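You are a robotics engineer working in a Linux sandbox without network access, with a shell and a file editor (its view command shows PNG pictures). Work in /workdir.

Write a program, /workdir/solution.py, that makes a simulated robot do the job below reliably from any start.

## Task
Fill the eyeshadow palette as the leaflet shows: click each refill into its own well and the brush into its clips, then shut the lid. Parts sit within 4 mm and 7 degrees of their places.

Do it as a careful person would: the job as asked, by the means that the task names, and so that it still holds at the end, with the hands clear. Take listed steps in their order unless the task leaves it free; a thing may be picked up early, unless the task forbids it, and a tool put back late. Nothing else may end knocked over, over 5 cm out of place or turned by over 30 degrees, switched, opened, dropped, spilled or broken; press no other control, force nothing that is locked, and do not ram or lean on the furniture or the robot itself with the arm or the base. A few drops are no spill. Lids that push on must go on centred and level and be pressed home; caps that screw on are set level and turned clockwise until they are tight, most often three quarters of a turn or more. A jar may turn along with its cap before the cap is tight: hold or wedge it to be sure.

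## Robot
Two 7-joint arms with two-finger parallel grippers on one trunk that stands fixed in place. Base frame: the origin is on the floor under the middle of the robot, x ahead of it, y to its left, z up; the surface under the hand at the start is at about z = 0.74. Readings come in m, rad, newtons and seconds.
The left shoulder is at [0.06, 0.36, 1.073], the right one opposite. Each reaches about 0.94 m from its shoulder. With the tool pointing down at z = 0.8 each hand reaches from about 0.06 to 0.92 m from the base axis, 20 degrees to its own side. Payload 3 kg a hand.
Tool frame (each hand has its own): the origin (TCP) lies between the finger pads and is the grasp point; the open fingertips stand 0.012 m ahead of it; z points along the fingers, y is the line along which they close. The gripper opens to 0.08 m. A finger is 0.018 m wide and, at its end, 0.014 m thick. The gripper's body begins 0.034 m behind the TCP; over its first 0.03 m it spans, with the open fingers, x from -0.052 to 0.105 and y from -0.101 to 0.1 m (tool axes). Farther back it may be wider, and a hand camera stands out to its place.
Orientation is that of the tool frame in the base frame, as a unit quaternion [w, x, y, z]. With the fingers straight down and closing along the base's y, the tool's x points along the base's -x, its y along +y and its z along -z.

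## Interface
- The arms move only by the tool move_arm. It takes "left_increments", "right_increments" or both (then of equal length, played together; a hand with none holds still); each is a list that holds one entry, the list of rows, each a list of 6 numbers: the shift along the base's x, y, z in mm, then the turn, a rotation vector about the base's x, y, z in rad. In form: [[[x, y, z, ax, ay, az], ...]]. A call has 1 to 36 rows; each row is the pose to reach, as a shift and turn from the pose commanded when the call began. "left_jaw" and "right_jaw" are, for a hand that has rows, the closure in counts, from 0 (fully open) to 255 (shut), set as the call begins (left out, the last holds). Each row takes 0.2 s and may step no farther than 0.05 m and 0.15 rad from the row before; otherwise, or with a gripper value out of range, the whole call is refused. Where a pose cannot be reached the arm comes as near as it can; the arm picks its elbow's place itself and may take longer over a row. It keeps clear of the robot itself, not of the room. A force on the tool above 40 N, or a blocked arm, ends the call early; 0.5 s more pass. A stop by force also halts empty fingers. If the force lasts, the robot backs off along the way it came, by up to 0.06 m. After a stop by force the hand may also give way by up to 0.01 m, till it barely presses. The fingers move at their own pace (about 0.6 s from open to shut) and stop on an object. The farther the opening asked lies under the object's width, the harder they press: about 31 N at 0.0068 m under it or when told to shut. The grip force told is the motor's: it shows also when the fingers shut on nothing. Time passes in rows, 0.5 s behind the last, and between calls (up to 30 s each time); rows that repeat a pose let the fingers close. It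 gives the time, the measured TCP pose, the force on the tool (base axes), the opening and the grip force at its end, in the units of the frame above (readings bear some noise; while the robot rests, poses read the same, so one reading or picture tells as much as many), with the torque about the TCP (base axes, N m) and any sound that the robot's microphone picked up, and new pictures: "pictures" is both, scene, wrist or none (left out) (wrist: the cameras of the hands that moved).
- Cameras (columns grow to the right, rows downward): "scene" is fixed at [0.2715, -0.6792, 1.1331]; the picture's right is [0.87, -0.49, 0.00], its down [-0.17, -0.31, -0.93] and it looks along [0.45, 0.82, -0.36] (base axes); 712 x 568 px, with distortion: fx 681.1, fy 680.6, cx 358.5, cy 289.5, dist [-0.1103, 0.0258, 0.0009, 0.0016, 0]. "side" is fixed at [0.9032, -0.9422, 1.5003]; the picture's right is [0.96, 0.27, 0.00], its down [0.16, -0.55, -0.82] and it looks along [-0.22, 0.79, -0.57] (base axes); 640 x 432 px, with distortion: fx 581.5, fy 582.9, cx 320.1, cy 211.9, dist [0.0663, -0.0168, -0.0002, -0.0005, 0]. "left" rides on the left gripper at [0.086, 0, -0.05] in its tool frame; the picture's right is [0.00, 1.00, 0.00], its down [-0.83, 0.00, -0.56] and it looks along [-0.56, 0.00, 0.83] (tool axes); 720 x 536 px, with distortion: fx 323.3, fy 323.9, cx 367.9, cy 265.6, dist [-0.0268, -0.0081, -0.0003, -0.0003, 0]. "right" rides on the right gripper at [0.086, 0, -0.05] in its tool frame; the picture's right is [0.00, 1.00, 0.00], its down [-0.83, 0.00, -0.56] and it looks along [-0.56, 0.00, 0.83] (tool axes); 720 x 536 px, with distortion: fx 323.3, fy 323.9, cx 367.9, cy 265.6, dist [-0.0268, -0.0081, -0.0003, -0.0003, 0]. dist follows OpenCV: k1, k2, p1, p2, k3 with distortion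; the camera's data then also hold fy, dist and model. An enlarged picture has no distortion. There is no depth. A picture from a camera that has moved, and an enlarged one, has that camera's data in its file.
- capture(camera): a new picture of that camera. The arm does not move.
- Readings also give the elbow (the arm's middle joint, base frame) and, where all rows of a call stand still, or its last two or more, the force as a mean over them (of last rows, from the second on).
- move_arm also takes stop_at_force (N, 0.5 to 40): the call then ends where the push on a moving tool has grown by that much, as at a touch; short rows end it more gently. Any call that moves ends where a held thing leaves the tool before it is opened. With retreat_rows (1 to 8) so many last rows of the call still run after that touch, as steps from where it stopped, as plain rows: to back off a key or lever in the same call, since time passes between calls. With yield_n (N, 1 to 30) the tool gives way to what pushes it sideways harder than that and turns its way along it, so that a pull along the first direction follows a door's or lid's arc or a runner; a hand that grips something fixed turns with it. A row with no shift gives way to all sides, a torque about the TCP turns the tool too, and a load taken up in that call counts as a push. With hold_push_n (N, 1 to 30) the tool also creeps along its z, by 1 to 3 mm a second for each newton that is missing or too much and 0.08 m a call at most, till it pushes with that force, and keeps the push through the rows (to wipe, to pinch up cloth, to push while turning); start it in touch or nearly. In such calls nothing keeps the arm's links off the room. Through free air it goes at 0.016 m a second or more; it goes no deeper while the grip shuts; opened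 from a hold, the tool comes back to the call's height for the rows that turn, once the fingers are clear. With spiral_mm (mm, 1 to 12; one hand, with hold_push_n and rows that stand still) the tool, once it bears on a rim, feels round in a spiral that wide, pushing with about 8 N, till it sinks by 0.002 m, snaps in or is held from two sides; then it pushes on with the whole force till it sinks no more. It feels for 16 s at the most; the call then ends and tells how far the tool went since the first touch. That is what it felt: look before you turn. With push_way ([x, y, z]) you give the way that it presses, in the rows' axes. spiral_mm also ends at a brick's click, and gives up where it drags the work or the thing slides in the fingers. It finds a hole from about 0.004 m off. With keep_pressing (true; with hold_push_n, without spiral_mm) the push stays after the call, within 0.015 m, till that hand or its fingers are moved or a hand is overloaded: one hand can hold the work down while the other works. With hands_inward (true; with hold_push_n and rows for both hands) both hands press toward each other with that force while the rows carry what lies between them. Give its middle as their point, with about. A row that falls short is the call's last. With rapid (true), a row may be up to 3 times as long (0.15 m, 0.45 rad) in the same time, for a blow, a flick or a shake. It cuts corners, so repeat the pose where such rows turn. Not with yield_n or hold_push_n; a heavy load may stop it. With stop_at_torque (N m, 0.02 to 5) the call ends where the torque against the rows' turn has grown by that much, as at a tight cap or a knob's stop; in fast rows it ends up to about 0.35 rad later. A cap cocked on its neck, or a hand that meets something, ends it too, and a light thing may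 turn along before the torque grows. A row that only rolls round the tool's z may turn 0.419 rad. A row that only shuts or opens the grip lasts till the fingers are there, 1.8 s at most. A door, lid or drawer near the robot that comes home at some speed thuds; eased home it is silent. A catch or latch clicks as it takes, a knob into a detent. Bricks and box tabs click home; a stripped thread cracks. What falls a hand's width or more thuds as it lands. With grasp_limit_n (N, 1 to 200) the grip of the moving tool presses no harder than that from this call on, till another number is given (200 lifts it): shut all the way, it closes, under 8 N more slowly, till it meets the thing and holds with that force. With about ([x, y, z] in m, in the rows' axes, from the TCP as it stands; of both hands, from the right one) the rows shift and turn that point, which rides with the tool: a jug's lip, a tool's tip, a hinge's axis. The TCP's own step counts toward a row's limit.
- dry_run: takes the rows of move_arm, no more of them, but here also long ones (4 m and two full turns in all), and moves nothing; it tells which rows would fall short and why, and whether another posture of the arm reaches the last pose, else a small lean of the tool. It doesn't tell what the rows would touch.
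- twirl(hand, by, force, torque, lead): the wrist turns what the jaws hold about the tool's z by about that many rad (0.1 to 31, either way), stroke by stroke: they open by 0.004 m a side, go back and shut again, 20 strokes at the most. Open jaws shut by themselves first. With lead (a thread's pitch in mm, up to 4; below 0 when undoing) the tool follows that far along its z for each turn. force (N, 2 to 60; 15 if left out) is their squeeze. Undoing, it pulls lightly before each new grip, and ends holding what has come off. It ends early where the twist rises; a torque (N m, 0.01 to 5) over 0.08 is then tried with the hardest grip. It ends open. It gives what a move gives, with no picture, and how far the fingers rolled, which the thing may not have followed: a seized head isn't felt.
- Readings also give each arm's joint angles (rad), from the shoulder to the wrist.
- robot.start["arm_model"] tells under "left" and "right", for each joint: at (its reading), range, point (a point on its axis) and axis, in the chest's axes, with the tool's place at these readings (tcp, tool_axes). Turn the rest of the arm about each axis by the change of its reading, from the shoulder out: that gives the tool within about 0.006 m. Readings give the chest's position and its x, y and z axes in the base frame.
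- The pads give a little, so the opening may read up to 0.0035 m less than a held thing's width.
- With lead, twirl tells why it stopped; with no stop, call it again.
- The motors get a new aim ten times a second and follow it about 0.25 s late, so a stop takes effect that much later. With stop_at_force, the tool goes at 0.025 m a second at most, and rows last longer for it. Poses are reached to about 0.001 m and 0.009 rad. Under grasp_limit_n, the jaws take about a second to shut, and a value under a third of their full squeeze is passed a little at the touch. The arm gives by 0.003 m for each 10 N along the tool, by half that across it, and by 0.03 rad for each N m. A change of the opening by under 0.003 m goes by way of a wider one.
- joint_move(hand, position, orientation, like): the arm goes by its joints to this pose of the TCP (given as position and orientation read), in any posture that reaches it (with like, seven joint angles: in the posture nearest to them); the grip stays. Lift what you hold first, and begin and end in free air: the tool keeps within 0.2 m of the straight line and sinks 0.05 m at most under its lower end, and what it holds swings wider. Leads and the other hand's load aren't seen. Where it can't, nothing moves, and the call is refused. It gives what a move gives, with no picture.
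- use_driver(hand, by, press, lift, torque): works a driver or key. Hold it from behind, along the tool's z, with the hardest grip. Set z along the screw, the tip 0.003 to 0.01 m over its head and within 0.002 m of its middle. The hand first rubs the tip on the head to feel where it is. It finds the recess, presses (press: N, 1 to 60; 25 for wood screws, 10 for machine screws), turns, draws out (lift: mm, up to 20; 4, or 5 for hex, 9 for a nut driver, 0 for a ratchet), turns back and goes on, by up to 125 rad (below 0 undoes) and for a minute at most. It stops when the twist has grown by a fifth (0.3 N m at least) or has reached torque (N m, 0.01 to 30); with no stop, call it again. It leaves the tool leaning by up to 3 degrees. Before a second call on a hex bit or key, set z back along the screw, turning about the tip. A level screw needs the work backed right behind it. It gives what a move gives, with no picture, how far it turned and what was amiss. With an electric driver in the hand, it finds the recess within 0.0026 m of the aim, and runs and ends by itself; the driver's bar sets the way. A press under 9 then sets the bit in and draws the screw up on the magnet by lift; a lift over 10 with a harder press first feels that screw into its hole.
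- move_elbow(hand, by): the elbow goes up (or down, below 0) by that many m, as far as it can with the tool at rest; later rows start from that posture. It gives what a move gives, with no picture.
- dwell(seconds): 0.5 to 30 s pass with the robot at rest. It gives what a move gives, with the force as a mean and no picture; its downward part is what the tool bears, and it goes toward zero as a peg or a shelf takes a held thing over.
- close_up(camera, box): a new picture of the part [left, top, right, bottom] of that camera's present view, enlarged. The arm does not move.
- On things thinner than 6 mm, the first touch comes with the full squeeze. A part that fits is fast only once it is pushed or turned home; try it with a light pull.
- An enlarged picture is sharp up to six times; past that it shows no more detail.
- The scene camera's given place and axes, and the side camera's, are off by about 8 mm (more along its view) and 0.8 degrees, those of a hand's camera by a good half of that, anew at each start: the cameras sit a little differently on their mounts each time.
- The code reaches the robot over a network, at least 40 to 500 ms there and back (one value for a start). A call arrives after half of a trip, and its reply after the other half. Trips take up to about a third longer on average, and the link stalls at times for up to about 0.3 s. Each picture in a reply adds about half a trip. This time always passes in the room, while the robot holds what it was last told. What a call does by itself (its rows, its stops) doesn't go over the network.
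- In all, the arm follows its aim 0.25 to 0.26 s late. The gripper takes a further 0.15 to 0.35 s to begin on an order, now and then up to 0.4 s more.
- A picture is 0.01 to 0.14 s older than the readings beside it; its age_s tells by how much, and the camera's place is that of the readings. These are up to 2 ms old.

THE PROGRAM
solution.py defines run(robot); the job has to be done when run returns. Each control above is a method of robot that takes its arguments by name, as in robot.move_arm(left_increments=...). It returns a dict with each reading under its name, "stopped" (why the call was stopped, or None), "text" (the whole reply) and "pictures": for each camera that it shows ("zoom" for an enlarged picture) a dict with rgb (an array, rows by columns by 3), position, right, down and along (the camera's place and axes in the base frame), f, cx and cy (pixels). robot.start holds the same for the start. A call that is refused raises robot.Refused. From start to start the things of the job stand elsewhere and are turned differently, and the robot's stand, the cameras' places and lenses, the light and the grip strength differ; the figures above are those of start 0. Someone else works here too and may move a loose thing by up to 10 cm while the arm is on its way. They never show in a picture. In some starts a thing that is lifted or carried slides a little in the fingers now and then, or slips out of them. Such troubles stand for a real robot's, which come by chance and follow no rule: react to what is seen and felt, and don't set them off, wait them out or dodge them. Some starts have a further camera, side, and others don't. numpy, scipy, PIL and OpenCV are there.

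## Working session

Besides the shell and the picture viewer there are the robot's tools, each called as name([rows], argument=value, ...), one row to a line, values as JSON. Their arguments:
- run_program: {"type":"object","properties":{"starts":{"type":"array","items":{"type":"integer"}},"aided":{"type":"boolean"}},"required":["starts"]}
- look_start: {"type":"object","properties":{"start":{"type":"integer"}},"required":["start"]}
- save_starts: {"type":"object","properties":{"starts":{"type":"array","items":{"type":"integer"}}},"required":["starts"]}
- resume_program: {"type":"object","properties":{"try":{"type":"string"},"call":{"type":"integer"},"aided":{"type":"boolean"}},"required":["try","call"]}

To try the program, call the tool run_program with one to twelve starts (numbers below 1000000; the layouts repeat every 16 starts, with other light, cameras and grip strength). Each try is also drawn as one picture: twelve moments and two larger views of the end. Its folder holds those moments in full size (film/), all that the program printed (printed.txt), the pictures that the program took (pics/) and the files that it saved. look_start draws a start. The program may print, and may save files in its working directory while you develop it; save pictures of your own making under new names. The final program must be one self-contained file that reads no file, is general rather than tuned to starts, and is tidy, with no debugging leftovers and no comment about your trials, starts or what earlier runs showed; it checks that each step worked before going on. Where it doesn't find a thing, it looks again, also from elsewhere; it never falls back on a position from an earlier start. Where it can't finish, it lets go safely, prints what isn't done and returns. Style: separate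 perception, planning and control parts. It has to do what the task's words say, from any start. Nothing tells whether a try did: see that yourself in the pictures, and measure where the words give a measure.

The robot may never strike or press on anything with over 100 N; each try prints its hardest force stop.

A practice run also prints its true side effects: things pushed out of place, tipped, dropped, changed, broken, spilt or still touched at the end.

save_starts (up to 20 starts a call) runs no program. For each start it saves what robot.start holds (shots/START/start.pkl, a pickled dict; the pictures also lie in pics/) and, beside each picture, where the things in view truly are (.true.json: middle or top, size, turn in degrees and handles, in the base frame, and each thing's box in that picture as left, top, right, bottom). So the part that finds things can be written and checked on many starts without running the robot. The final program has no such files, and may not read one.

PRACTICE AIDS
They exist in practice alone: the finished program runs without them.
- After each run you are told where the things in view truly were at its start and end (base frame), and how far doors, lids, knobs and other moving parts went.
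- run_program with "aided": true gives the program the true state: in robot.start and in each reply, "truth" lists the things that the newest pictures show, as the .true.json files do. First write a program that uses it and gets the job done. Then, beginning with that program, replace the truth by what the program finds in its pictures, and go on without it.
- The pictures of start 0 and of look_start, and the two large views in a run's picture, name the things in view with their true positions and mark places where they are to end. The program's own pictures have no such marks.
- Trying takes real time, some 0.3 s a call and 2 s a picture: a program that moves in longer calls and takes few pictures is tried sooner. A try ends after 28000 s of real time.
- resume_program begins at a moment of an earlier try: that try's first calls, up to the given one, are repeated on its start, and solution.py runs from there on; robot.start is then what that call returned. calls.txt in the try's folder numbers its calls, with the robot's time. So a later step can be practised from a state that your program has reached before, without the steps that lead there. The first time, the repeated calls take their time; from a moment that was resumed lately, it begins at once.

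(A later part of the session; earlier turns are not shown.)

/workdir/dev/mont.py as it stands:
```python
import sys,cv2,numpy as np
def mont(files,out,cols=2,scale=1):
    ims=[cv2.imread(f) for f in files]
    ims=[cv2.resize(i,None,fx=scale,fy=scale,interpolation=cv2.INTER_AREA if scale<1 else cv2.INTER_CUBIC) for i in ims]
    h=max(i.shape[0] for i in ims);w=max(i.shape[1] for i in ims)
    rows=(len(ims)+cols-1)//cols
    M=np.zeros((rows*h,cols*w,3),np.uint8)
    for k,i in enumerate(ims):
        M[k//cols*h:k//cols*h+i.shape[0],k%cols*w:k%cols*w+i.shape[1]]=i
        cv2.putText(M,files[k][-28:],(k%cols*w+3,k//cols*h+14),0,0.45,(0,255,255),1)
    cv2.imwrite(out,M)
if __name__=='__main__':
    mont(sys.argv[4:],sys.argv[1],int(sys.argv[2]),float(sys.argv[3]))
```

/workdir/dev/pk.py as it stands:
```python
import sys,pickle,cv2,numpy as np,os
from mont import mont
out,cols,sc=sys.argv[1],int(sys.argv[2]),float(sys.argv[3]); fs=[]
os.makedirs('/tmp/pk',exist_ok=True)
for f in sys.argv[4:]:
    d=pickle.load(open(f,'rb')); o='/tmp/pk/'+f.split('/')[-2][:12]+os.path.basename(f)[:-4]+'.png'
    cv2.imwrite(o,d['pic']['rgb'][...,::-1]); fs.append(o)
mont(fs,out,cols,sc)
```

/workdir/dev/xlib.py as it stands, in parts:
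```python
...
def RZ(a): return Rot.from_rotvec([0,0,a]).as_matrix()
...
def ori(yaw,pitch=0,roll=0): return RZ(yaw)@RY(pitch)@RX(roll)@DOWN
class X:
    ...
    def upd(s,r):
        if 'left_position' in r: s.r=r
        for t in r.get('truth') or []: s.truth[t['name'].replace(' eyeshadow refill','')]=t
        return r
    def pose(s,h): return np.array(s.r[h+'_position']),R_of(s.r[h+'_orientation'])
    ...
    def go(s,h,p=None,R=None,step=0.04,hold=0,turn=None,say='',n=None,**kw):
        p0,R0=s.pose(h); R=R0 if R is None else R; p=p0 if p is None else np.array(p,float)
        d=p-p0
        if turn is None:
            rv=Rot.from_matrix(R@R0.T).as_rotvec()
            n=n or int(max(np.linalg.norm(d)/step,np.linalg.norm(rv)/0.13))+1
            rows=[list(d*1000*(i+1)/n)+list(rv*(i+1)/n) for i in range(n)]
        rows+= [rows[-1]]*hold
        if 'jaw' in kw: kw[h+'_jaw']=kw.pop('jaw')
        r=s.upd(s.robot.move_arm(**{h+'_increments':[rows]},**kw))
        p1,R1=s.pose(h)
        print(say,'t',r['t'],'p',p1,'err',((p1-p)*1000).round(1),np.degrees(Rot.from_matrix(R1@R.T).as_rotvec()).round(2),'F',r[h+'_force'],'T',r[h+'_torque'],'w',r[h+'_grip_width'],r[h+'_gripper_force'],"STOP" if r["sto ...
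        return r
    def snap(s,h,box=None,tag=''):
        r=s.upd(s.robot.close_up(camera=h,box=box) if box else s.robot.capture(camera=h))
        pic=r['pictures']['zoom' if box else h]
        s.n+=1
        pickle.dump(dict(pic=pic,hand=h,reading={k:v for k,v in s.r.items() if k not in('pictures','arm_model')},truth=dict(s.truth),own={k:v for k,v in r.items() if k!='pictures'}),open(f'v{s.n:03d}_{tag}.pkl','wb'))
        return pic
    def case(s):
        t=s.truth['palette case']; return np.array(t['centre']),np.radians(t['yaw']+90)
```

```bash
cd /workdir; grep -E "TRUTH|lower|press|heard| 2[0-9]\.[0-9] " runs/006_start1/printed.txt | sed 's/err .* F/F/; s/T \[[^]]*\]//' | head -36 | cut -c1-150; python3 dev/pk.py dev/m1.png 4 0.66 runs/006_start1/v0{01,05,06,08,09,10,11,12,13,14,15}*.pkl
```

```text
   TRUTH brown [0.764, 0.429, 0.747] -178.0 0 
lower t 17.1 p [ 0.6337 -0.0253  0.771 ] F [0.2, -1.2, -0.4]  w 0.0001 19.4  []
   TRUTH brown [0.764, 0.429, 0.747] -178.0 0 
 t 21.4 p [ 0.6334 -0.0251  0.7904] F [0.4, -0.5, -0.5]  w 0.0 21.0  []
   TRUTH brown [0.764, 0.429, 0.747] -178.0 0 
 t 22.3 p [ 0.6344 -0.0243  0.7803] F [-0.3, 0.3, -0.8]  w 0.0 21.4  []
press3 t 27.9 p [ 0.6348 -0.0245  0.7681] F [-0.5, 0.4, 0.2]  w 0.0 21.3  []
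press6 t 32.8 p [ 0.6344 -0.0246  0.7611] F [0.4, -0.3, 0.2]  w 0.0 20.7 STOP []
press12 t 35.2 p [ 0.6344 -0.0248  0.7611] F [0.2, 0.6, 1.3]  w 0.0 21.5 STOP []
 t 36.3 p [ 0.6355 -0.0256  0.8488] F [-0.3, 0.0, -0.5]  w 0.0 21.2  []
   TRUTH brown [0.764, 0.429, 0.747] -178.0 0 
 t 43.3 p [0.7798 0.3564 0.7619] F [0.1, 0.2, 0.1]  w 0.0308 27.2  []
 t 44.7 p [0.7808 0.3576 0.8899] F [-0.8, -0.7, -0.9]  w 0.0308 26.9  []
 t 47.2 p [0.6359 0.0188 0.8897] F [-0.5, 0.1, -0.5]  w 0.0308 27.0  []
 t 48.4 p [0.6336 0.0183 0.7815] F [0.2, 0.3, 0.4]  w 0.0308 26.8  []
   TRUTH orange [0.634, 0.018, 0.767] -90.0 1 
lower t 51.9 p [0.633  0.0191 0.7738] F [0.7, 1.4, -1.1]  w 0.0308 26.9 STOP []
   TRUTH orange [0.634, 0.019, 0.759] -90.0 1 
 t 56.1 p [0.6338 0.018  0.7905] F [-0.3, 0.2, 0.0]  w 0.0 20.9  []
   TRUTH orange [0.634, 0.019, 0.757] -90.0 0 
 t 57.2 p [0.6346 0.0197 0.7801] F [-0.7, -0.1, 0.2]  w 0.0 21.0  []
press3 t 60.7 p [0.6336 0.02   0.7754] F [0.3, 0.0, 0.6]  w 0.0 21.3 STOP ['heard: snap']
press6 t 62.8 p [0.6344 0.0195 0.7754] F [0.2, 0.6, 1.3]  w 0.0 21.2 STOP []
press12 t 66.1 p [0.6343 0.0195 0.7754] F [0.0, 0.6, 0.5]  w 0.0 21.3 STOP []
 t 67.1 p [0.6339 0.0184 0.8485] F [-0.6, 0.0, -1.1]  w 0.0 20.9  []
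   TRUTH orange [0.634, 0.019, 0.756] -90.0 0 
 t 70.3 p [0.4008 0.4195 1.0507] F [0.8, -0.1, -0.7]  w 0.0 21.1  []
 t 76.5 p [ 0.5417 -0.2092  0.7528] F [0.7, -0.8, 0.4]  w 0.0099 26.5  []
 t 77.7 p [ 0.5396 -0.21    0.8703] F [-0.3, 0.0, -0.6]  w 0.0099 27.0  []
   TRUTH eyeshadow brush [0.539, -0.209, 0.863] -49.0 0 
 t 80.5 p [ 0.6028 -0.0251  0.8702] F [0.4, -0.2, 0.4]  w 0.0099 26.8  []
 t 82.6 p [ 0.6049 -0.0245  0.7845] F [0.5, 0.4, -0.1]  w 0.0099 27.0  []
   TRUTH eyeshadow brush [0.605, -0.024, 0.777] -91.0 0 
lower t 87.9 p [ 0.6046 -0.025   0.7706] F [-1.0, -0.4, 0.2]  w 0.0099 26.5 STOP []
   TRUTH eyeshadow brush [0.605, -0.024, 0.763] -91.0 0 
 t 92.4 p [ 0.6034 -0.0249  0.8016] F [0.0, 0.2, -0.1]  w 0.0002 21.0  []
```

View /workdir/dev/m1.png

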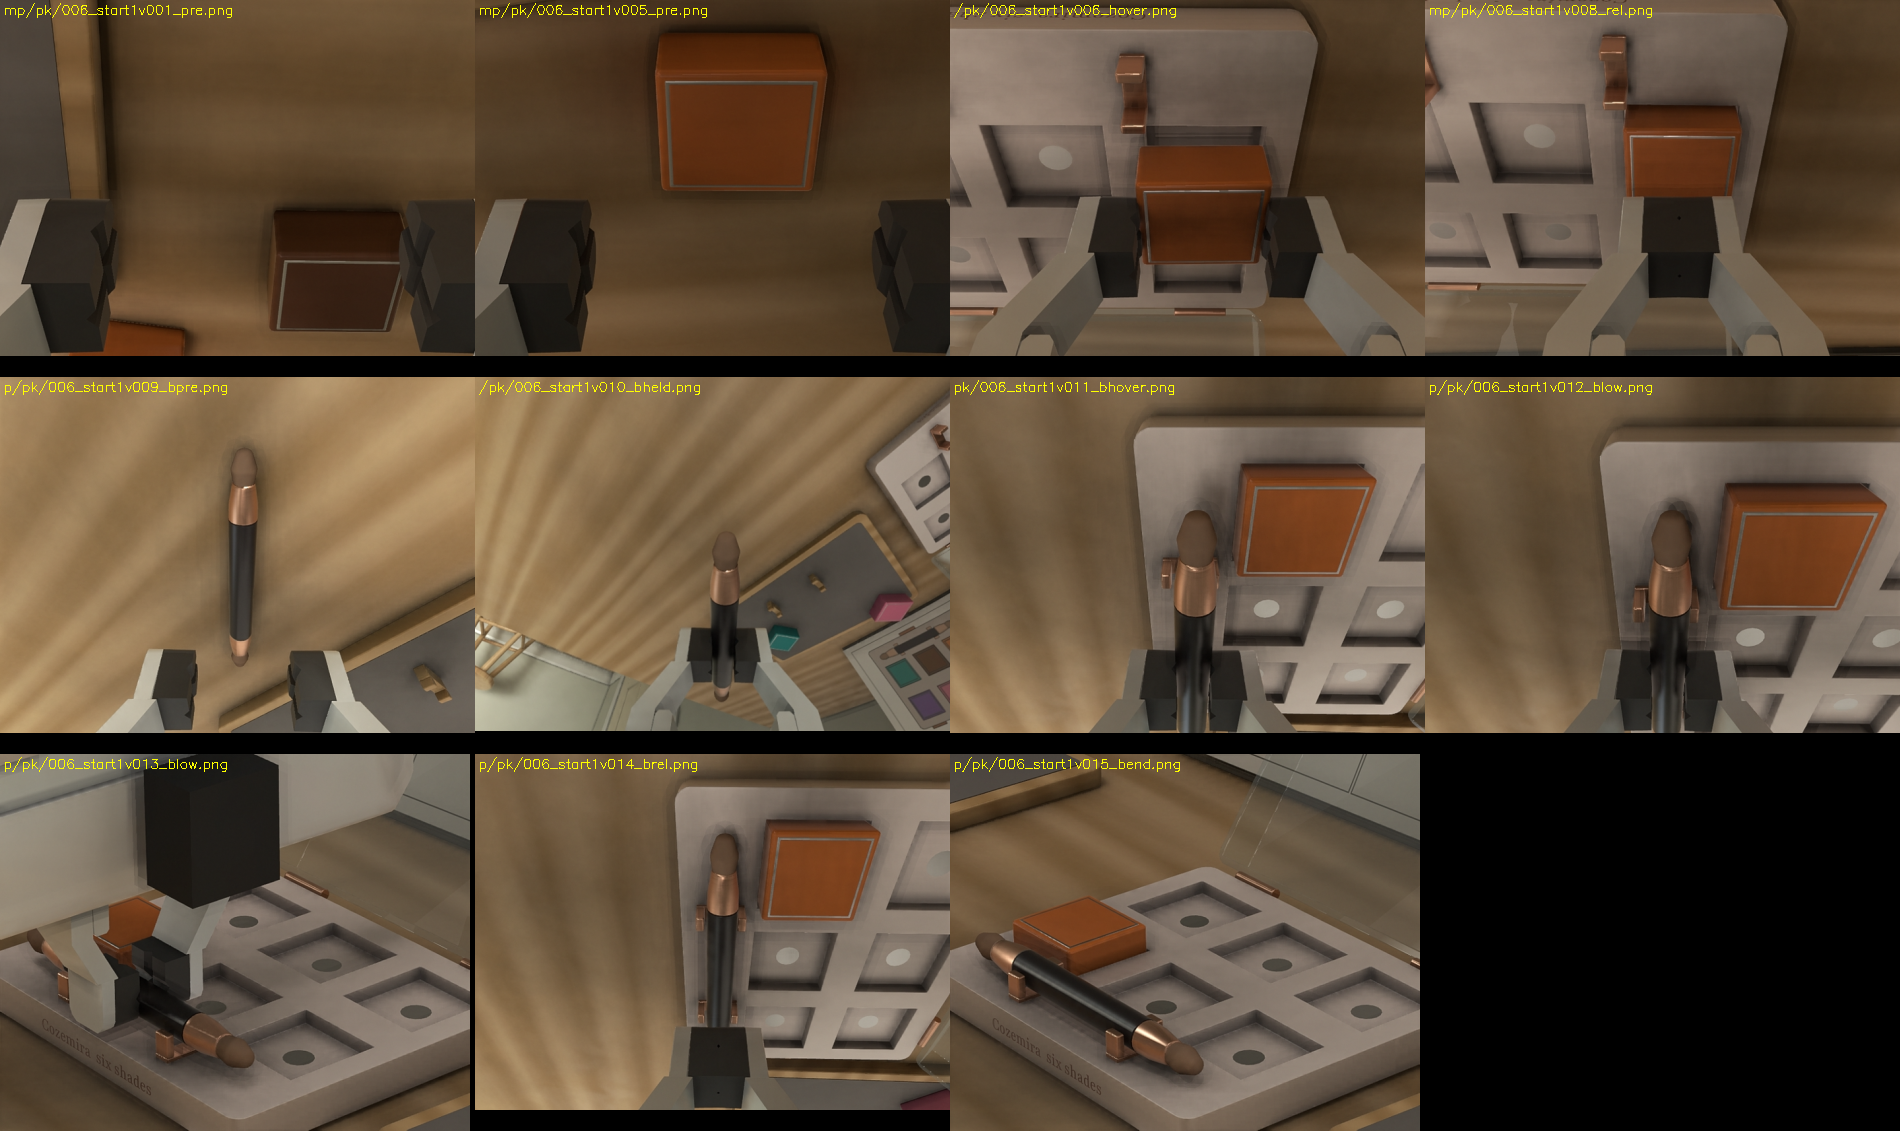

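```bash
cd /workdir
cat > dev/x4.py <<'E'
def say(x):
    print('   LID',x.truth['palette lid']['now'],x.truth['palette case']['centre'],x.truth['palette case']['yaw'])
def run(robot):
    x=X(robot); h='right'; x.snap('scene')
    c,psi=x.case(); c[2]=.754
    def W(u,z): return c+RZ(psi)@[u,0,z]
    R=ori(psi,-0.3)
    x.go(h,W(0,.17),ori(psi)); x.go(h,W(.155,.14),R); x.snap(h,None,'a'); x.snap('side',[250,80,520,290],'a')
    x.go(h,W(.158,.092),R,stop_at_force=4); x.snap('side',[250,80,520,290],'b'); say(x)
    for a in(115,100,90,80,70,55,40,25,12):
        al=np.radians(a); r=.108; o=.027
        tip=W(.061-r*np.cos(al)+o*np.sin(al),r*np.sin(al)+o*np.cos(al)*(1 if a>70 else .75))
        R=ori(psi,-0.3*min(1,a/70))
        x.go(h,tip-R[:,2]*.006,R,step=.01,say='a%d'%a); x.snap('scene',[230,190,500,400],'l%d'%a); say(x)
    x.go(h,W(-.05,.045),R)
    for f in(3,6,12):
        p,R=x.pose(h); x.go(h,p+[0,0,-.025],n=36,stop_at_force=f,say='press'); x.snap('scene',[230,190,500,400],'p'); say(x)
    x.go(h,W(-.05,.12),R); x.snap(h,[130,50,610,410],'end'); say(x)
E
cat dev/xlib.py dev/x4.py > solution.py
```

```text
(no output)
```

resume_program(try="runs/006_start1", call=66, aided=true)

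```text
start 1: the program ran to its end; ended at 139 s after 34 calls; force stops 1, the hardest at 40 N; side effects: none; picture: runs/007_start1/film.png
truly, at the start (base frame, m): palette case middle [0.649, -0.025, 0.751], turned -90.0 degrees; cream eyeshadow refill middle [0.491, 0.053, 0.747], turned -9.0 degrees; pink eyeshadow refill middle [0.749, -0.155, 0.756], turned 42.0 degrees; purple eyeshadow refill middle [0.589, 0.224, 0.753], turned -6.0 degrees; orange eyeshadow refill middle [0.781, 0.357, 0.747], turned -99.0 degrees; brown eyeshadow refill middle [0.676, 0.388, 0.747], turned -176.0 degrees; teal eyeshadow refill middle [0.7, -0.274, 0.756], turned -63.0 degrees; eyeshadow brush middle [0.541, -0.209, 0.745], turned -49.0 degrees; refill board middle [0.673, 0.255, 0.744], turned -90.0 degrees; brush board middle [0.691, -0.219, 0.75], turned -92.0 degrees; palette lid middle [0.756, -0.025, 0.797], turned to 125.0 degrees (shut 0.0, open 125.0); palette leaflet middle [0.893, -0.029, 0.873], turned -87.0 degrees
truly, at the end (base frame, m): palette case middle [0.649, -0.025, 0.751], turned -90.0 degrees; cream eyeshadow refill middle [0.491, 0.053, 0.747], turned -9.0 degrees; pink eyeshadow refill middle [0.749, -0.155, 0.756], turned 42.0 degrees; purple eyeshadow refill middle [0.589, 0.224, 0.753], turned -6.0 degrees; orange eyeshadow refill middle [0.634, 0.019, 0.756], turned -90.0 degrees; brown eyeshadow refill middle [0.764, 0.429, 0.747], turned -178.0 degrees; teal eyeshadow refill middle [0.7, -0.274, 0.756], turned -63.0 degrees; eyeshadow brush middle [0.604, -0.024, 0.761], turned -90.0 degrees; palette lid middle [0.648, -0.025, 0.767], turned to -0.0 degrees (shut 0.0, open 125.0); brush board middle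 [0.691, -0.219, 0.75], turned -92.0 degrees; palette leaflet middle [0.893, -0.029, 0.873], turned -87.0 degrees; refill board middle [0.673, 0.255, 0.744], turned -90.0 degrees
truly, parts that move: palette lid turns from 0 (shut) to 125 (open) degrees: 125 at the start, -0 to 125 on the way, -0 at the end
1.2  0.2  5.6] [ 0.34 -0.19  0.05] F [4.5, -1.4, 36.9] T [-0.1, 0.36, -0.12] w 0.0 21.4  []
   LID 88.1 [0.649, -0.025, 0.752] -90.0
a80 t 119.2 p [ 0.7264 -0.0232  0.8727] err [10.3  1.8  1.9] [-0.13 -0.06  0.1 ] F [-0.4, 1.0, 0.0] T [-0.05, 0.02, -0.03] w 0.0024 0.0 STOP ['stops so far: 1, the hardest at 40 N']
   LID 36.5 [0.649, -0.025, 0.751] -90.0
a70 t 120.7 p [ 0.6976 -0.0268  0.8697] err [ 0.9 -1.8  1.6] [ 0.34 -0.06  0.05] F [0.6, -0.3, 0.1] T [-0.04, 0.01, -0.02] w 0.0002 0.2  ['stops so far: 1, the hardest at 40 N']
   LID 36.5 [0.649, -0.025, 0.751] -90.0
a55 t 122.2 p [ 0.6679 -0.0256  0.8585] err [-0.9 -0.6 -1.4] [ 0.13  0.07 -0.1 ] F [-0.1, 0.0, -0.9] T [0.02, 0.01, -0.01] w 0.0002 0.1  ['stops so far: 1, the hardest at 40 N']
   LID 36.5 [0.649, -0.025, 0.751] -90.0
a40 t 123.6 p [ 0.6447 -0.0243  0.8453] err [1.1 0.7 0.5] [-0.23 -0.16 -0.02] F [-0.9, -0.6, 0.4] T [0.01, 0.02, 0.02] w 0.0002 0.0  ['stops so far: 1, the hardest at 40 N']
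   LID 36.5 [0.649, -0.025, 0.751] -90.0
a25 t 125.1 p [ 0.6217 -0.0246  0.8244] err [-1.2  0.4  0.4] [ 0.24 -0.17 -0.1 ] F [0.0, 0.6, 0.3] T [0.03, 0.02, 0.0] w 0.0002 0.1  ['stops so far: 1, the hardest at 40 N']
   LID 21.8 [0.649, -0.025, 0.751] -90.0
a12 t 126.4 p [ 0.6109 -0.0241  0.8018] err [ 1.2  0.9 -0.5] [-0.12  0.08  0.34] F [0.7, 0.3, -0.1] T [0.01, -0.01, -0.01] w 0.0002 0.1  ['stops so far: 1, the hardest at 40 N']
   LID 9.4 [0.649, -0.025, 0.751] -90.0
 t 127.3 p [ 0.5982 -0.0248  0.8003] err [-0.8  0.2  1.3] [ 0.23  0.31 -0.22] F [-0.7, -0.1, 0.3] T [-0.01, -0.01, -0.01] w 0.0002 0.1  ['stops so far: 1, the hardest at 40 N']
press t 132.9 p [ 0.5984 -0.0262  0.7834] err [ 0.2 -1.4  8.1] [0.   0.11 0.  ] F [0.0, -0.7, -0.4] T [-0.01, -0.01, -0.01] w 0.0002 0.0 STOP ['heard: click', 'stops so far: 1, the hardest at 40 N']
   LID -0.0 [0.649, -0.025, 0.751] -90.0
press t 134.7 p [ 0.5983 -0.0262  0.7834] err [-0.1  0.  25. ] [0. 0. 0.] F [-0.4, -0.5, 0.9] T [0.0, 0.0, 0.01] w 0.0002 0.0 STOP ['stops so far: 1, the hardest at 40 N']
   LID -0.0 [0.649, -0.025, 0.751] -90.0
press t 137.3 p [ 0.5981 -0.0264  0.7834] err [-0.2 -0.2 25. ] [-0.11  0.   -0.  ] F [-0.4, -0.5, 0.1] T [-0.03, -0.01, 0.0] w 0.0003 0.4 STOP ['stops so far: 1, the hardest at 40 N']
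   LID -0.0 [0.649, -0.025, 0.751] -90.0
 t 138.7 p [ 0.5998 -0.0261  0.8738] err [ 0.8 -1.1 -0.2] [0. 0. 0.] F [0.6, 0.4, 0.2] T [0.02, 0.0, 0.01] w 0.0002 0.1  ['stops so far: 1, the hardest at 40 N']
   LID -0.0 [0.649, -0.025, 0.751] -90.0
```

```bash
cd /workdir; head -12 runs/007_start1/printed.txt | cut -c1-170; python3 dev/pk.py dev/m1.png 4 0.66 runs/007_start1/v0{02,03,04,05,06,07,08,12,14,17}*.pkl
```

```text
 t 110.0 p [ 0.6494 -0.0262  0.9245] err [ 0.4 -1.2  0.5] [-0.23  0.34  0.34] F [-0.1, -0.2, -0.5] T [-0.02, -0.03, -0.03] w 0.0 21.0  []
 t 111.4 p [ 0.8032 -0.0255  0.8958] err [-0.8 -0.5  1.8] [ 0.36  0.05 -0.06] F [-1.2, 0.4, 0.7] T [-0.05, -0.01, -0.01] w 0.0 21.2  []
 t 114.2 p [ 0.8072 -0.0237  0.8449] err [ 0.2  1.3 -1.1] [-0.34 -0.06 -0.05] F [-0.1, -0.6, -0.2] T [0.03, 0.0, 0.04] w 0.0 21.1  []
   LID 125.0 [0.649, -0.025, 0.751] -90.0
a115 t 115.5 p [ 0.7823 -0.025   0.8578] err [ 4.   0.  11.6] [ 0.47 -0.76 -0.04] F [8.3, 1.4, 13.3] T [-0.04, 0.16, 0.04] w 0.0 21.0  []
   LID 112.5 [0.649, -0.025, 0.751] -90.0
a100 t 116.8 p [ 0.7553 -0.0249  0.8692] err [1.7 0.1 7.8] [ 0.15 -0.19 -0.21] F [8.3, -2.1, 26.7] T [-0.05, 0.31, 0.04] w 0.0 21.7  []
   LID 98.8 [0.649, -0.025, 0.751] -90.0
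a90 t 118.1 p [ 0.734  -0.0248  0.8733] err [-1.2  0.2  5.6] [ 0.34 -0.19  0.05] F [4.5, -1.4, 36.9] T [-0.1, 0.36, -0.12] w 0.0 21.4  []
   LID 88.1 [0.649, -0.025, 0.752] -90.0
a80 t 119.2 p [ 0.7264 -0.0232  0.8727] err [10.3  1.8  1.9] [-0.13 -0.06  0.1 ] F [-0.4, 1.0, 0.0] T [-0.05, 0.02, -0.03] w 0.0024 0.0 STOP ['stops so far: 1, the hardes
   LID 36.5 [0.649, -0.025, 0.751] -90.0
```

View /workdir/dev/m1.png

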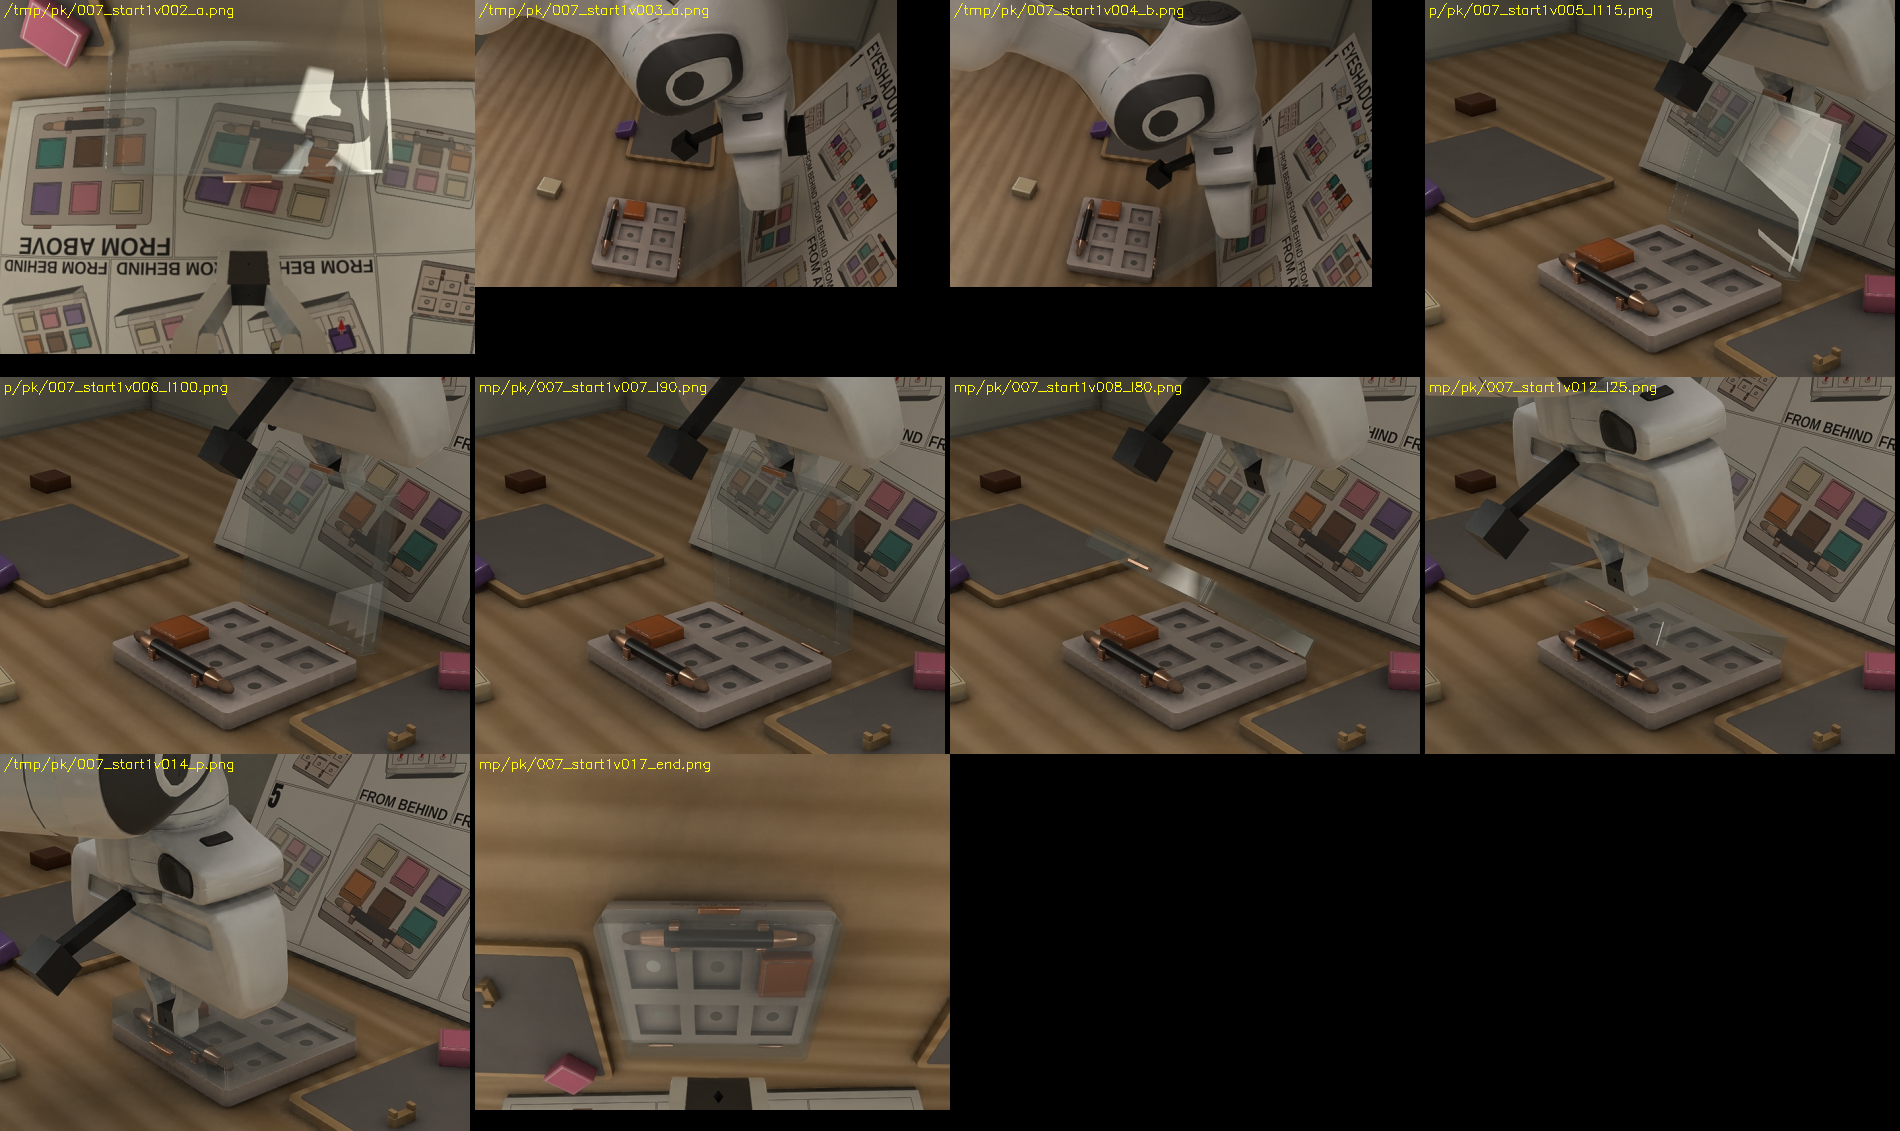

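```bash
cd /workdir
cat > dev/x5.py <<'E'
def run(robot):
    x=X(robot)
    def both(pl,pr,R):
        rows={}
        for h,p in(('left',pl),('right',pr)):
            p0,R0=x.pose(h); rv=Rot.from_matrix(R@R0.T).as_rotvec(); d=np.array(p)-p0
            rows[h+'_increments']=[[list(d*1000*min(1,(i+1)/8))+list(rv*min(1,(i+1)/8)) for i in range(9)]]
        x.upd(robot.move_arm(**rows)); x.snap('left',None,'sv'); x.snap('right',None,'sv')
    both([.55,.27,1.12],[.55,-.17,1.12],ori(0,.2))
    both([.66,.33,1.08],[.66,-.22,1.08],ori(0,-.05))
    SH={'left':np.array([.06,.36]),'right':np.array([.06,-.36])}; PARK={'left':[.36,.42,1.05],'right':[.36,-.42,1.05]}
    def zoom(h,P,half,tag):
        p,R=x.pose(h); q=R.T@(P-p)-[.086,0,-.05]; z=q@[-.562,0,.827]
        u=368+323*q[1]/z; v=266+323*(q@[-.827,0,-.562])/z; s=323*half/z
        b=[max(0,u-s*4/3),max(0,v-s),min(720,u+s*4/3),min(536,v+s)]
        x.snap(h,[int(a) for a in b],tag)
    def look(h,P,yaw,pitch,d,side=0):
        R=ori(yaw,pitch); p=P-R@np.array([-.562,side,.827])*d-R@np.array([.086,0,-.05])
        p[2]=max(p[2],.895); p[0]=min(p[0],.75); r=p[:2]-SH[h]; p[:2]=SH[h]+r*min(1,.73/np.linalg.norm(r))
        x.go(h,p,R,hold=1)
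    for h,o in(('left','right'),('right','left')):
        x.go(o,PARK[o],ori(0))
        c,psi=x.case(); az=np.arctan2(*(c[:2]-SH[h])[::-1]); c[2]=.754
        for dy,pitch,d,side in((0,-.25,.30,0),(1.1,.1,.26,.3),(0,.3,.24,0),(-1.1,0,.26,-.3)):
            look(h,c,az+dy,pitch,d,side); zoom(h,c,.095,'cal')
        for n in('purple','pink','cream','teal','brown','orange','eyeshadow brush'):
            if n not in x.truth: continue
            P=np.array(x.truth[n]['centre'])
            if (P[1]>0)!=(h=='left'): continue
            look(h,P,np.arctan2(*(P[:2]-SH[h])[::-1]),0,.24); x.snap(h,None,'full_'+n.split()[-1]); P=np.array(x.truth[n]['centre']); zoom(h,P,.075 if 'brush' in n else .04,'zoom_'+n.split()[-1])
    pickle.dump(x.truth,open('truth.pkl','wb'))
E
cat dev/xlib.py dev/x5.py | sed "s/^        print(say,'t'/        if r['stopped']: print(say,'t'/" > solution.py
```

```text
(no output)
```

run_program(starts=[16,18,19,20], aided=true)

```text
start 16: the program ran to its end; ended at 59 s after 45 calls; force stops 0; side effects: none; picture: runs/008_start16/film.png
truly, at the start (base frame, m): palette case middle [0.621, -0.036, 0.751], turned 126.0 degrees; cream eyeshadow refill middle [0.626, 0.088, 0.747], turned -5.0 degrees; pink eyeshadow refill middle [0.807, -0.014, 0.747], turned 12.0 degrees; purple eyeshadow refill middle [0.782, 0.054, 0.747], turned -84.0 degrees; orange eyeshadow refill middle [0.757, 0.114, 0.747], turned -42.0 degrees; brown eyeshadow refill middle [0.731, 0.217, 0.752], turned -86.0 degrees; teal eyeshadow refill middle [0.745, -0.242, 0.756], turned -48.0 degrees; eyeshadow brush middle [0.673, -0.238, 0.754], turned -46.0 degrees; refill board middle [0.637, 0.234, 0.744], turned -119.0 degrees; palette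 lid middle [0.534, -0.1, 0.797], turned to 125.0 degrees (shut 0.0, open 125.0); brush board middle [0.67, -0.301, 0.75], turned -119.0 degrees
truly, at the end (base frame, m): palette case middle [0.621, -0.036, 0.751], turned 126.0 degrees; cream eyeshadow refill middle [0.626, 0.088, 0.747], turned -5.0 degrees; pink eyeshadow refill middle [0.807, -0.014, 0.747], turned 12.0 degrees; purple eyeshadow refill middle [0.782, 0.054, 0.747], turned -84.0 degrees; orange eyeshadow refill middle [0.757, 0.114, 0.747], turned -42.0 degrees; brown eyeshadow refill middle [0.731, 0.217, 0.752], turned -86.0 degrees; teal eyeshadow refill middle [0.745, -0.242, 0.756], turned -48.0 degrees; eyeshadow brush middle [0.673, -0.238, 0.754], turned -46.0 degrees; brush board middle [0.67, -0.301, 0.75], turned -119.0 degrees; palette lid middle [0.534, -0.1, 0.797], turned to 125.0 degrees (shut 0.0, open 125.0); palette leaflet middle [0.968, -0.03, 0.873], turned -90.0 degrees
truly, parts that move: palette lid turns from 0 (shut) to 125 (open) degrees: 125 at the start, 125 to 125 on the way, 125 at the end

start 18: the program ran to its end; ended at 55 s after 45 calls; force stops 0; side effects: none; picture: runs/008_start18/film.png
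truly, at the start (base frame, m): palette case middle [0.565, 0.132, 0.751], turned -42.0 degrees; cream eyeshadow refill middle [0.734, 0.131, 0.747], turned -56.0 degrees; pink eyeshadow refill middle [0.718, 0.047, 0.747], turned -42.0 degrees; purple eyeshadow refill middle [0.592, 0.361, 0.752], turned 91.0 degrees; orange eyeshadow refill middle [0.668, 0.433, 0.756], turned 2.0 degrees; brown eyeshadow refill middle [0.581, 0.435, 0.752], turned 103.0 degrees; teal eyeshadow refill middle [0.751, -0.205, 0.756], turned -26.0 degrees; eyeshadow brush middle [0.553, -0.12, 0.745], turned -125.0 degrees; palette lid middle [0.637, 0.212, 0.797], turned to 125.0 degrees (shut 0.0, open 125.0); refill board middle [0.679, 0.391, 0.744], turned -79.0 degrees; brush board middle [0.707, -0.111, 0.75], turned -95.0 degrees
truly, at the end (base frame, m): palette case middle [0.565, 0.132, 0.751], turned -42.0 degrees; cream eyeshadow refill middle [0.734, 0.131, 0.747], turned -56.0 degrees; pink eyeshadow refill middle [0.718, 0.047, 0.747], turned -42.0 degrees; purple eyeshadow refill middle [0.592, 0.361, 0.752], turned 91.0 degrees; orange eyeshadow refill middle [0.668, 0.433, 0.756], turned 2.0 degrees; brown eyeshadow refill middle [0.581, 0.435, 0.752], turned 103.0 degrees; teal eyeshadow refill middle [0.751, -0.205, 0.756], turned -26.0 degrees; eyeshadow brush middle [0.553, -0.12, 0.745], turned -125.0 degrees; brush board middle [0.707, -0.111, 0.75], turned -95.0 degrees; palette lid middle [0.637, 0.212, 0.797], turned to 125.0 degrees (shut 0.0, open 125.0); refill board middle [0.679, 0.391, 0.744], turned -79.0 degrees
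truly, parts that move: palette lid turns from 0 (shut) to 125 (open) degrees: 125 at the start, 125 to 125 on the way, 125 at the end

start 19: the program ran to its end; ended at 68 s after 45 calls; force stops 0; side effects: none; picture: runs/008_start19/film.png
truly, at the start (base frame, m): palette case middle [0.603, 0.156, 0.751], turned -91.0 degrees; cream eyeshadow refill middle [0.568, 0.272, 0.747], turned 159.0 degrees; pink eyeshadow refill middle [0.826, -0.161, 0.747], turned -101.0 degrees; purple eyeshadow refill middle [0.657, 0.537, 0.747], turned -17.0 degrees; orange eyeshadow refill middle [0.657, 0.28, 0.747], turned -116.0 degrees; brown eyeshadow refill middle [0.913, 0.4, 0.747], turned -93.0 degrees; teal eyeshadow refill middle [0.664, -0.057, 0.756], turned -88.0 degrees; eyeshadow brush middle [0.73, 0.074, 0.745], turned 178.0 degrees; palette lid middle [0.711, 0.154, 0.797], turned to 125.0 degrees (shut 0.0, open 125.0); refill board middle [0.673, 0.405, 0.744], turned -90.0 degrees; brush board middle [0.661, -0.044, 0.75], turned -99.0 degrees
truly, at the end (base frame, m): palette case middle [0.603, 0.156, 0.751], turned -91.0 degrees; cream eyeshadow refill middle [0.568, 0.272, 0.747], turned 159.0 degrees; pink eyeshadow refill middle [0.826, -0.161, 0.747], turned -101.0 degrees; purple eyeshadow refill middle [0.657, 0.537, 0.747], turned -17.0 degrees; orange eyeshadow refill middle [0.657, 0.28, 0.747], turned -116.0 degrees; brown eyeshadow refill middle [0.913, 0.4, 0.747], turned -93.0 degrees; teal eyeshadow refill middle [0.664, -0.057, 0.756], turned -88.0 degrees; eyeshadow brush middle [0.73, 0.074, 0.745], turned 178.0 degrees; brush board middle [0.661, -0.044, 0.75], turned -99.0 degrees; palette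 lid middle [0.711, 0.154, 0.797], turned to 125.0 degrees (shut 0.0, open 125.0); palette leaflet middle [0.914, 0.144, 0.873], turned -90.0 degrees; refill board middle [0.673, 0.405, 0.744], turned -90.0 degrees
truly, parts that move: palette lid turns from 0 (shut) to 125 (open) degrees: 125 at the start, 125 to 125 on the way, 125 at the end

start 20: the program ran to its end; ended at 55 s after 45 calls; force stops 0; side effects: none; picture: runs/008_start20/film.png
truly, at the start (base frame, m): palette case middle [0.679, 0.031, 0.751], turned 162.0 degrees; cream eyeshadow refill middle [0.773, 0.362, 0.752], turned 11.0 degrees; pink eyeshadow refill middle [0.551, -0.173, 0.747], turned -173.0 degrees; purple eyeshadow refill middle [0.511, 0.18, 0.747], turned -18.0 degrees; orange eyeshadow refill middle [0.516, 0.309, 0.747], turned -153.0 degrees; brown eyeshadow refill middle [0.648, 0.193, 0.756], turned -120.0 degrees; teal eyeshadow refill middle [0.73, -0.295, 0.756], turned 121.0 degrees; eyeshadow brush middle [0.772, -0.186, 0.745], turned 100.0 degrees; palette lid middle [0.645, -0.071, 0.797], turned to 125.0 degrees (shut 0.0, open 125.0); brush board middle [0.674, -0.212, 0.75], turned -94.0 degrees; refill board middle [0.689, 0.251, 0.744], turned -94.0 degrees
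truly, at the end (base frame, m): palette case middle [0.679, 0.031, 0.751], turned 162.0 degrees; cream eyeshadow refill middle [0.773, 0.362, 0.752], turned 11.0 degrees; pink eyeshadow refill middle [0.551, -0.173, 0.747], turned -173.0 degrees; purple eyeshadow refill middle [0.511, 0.18, 0.747], turned -18.0 degrees; orange eyeshadow refill middle [0.516, 0.309, 0.747], turned -153.0 degrees; brown eyeshadow refill middle [0.648, 0.193, 0.756], turned -120.0 degrees; teal eyeshadow refill middle [0.73, -0.295, 0.756], turned 121.0 degrees; eyeshadow brush middle [0.772, -0.186, 0.745], turned 100.0 degrees; brush board middle [0.674, -0.212, 0.75], turned -94.0 degrees; palette lid middle [0.645, -0.071, 0.797], turned to 125.0 degrees (shut 0.0, open 125.0); palette leaflet middle [0.911, 0.01, 0.873], turned -90.0 degrees
truly, parts that move: palette lid turns from 0 (shut) to 125 (open) degrees: 125 at the start, 125 to 125 on the way, 125 at the end
```

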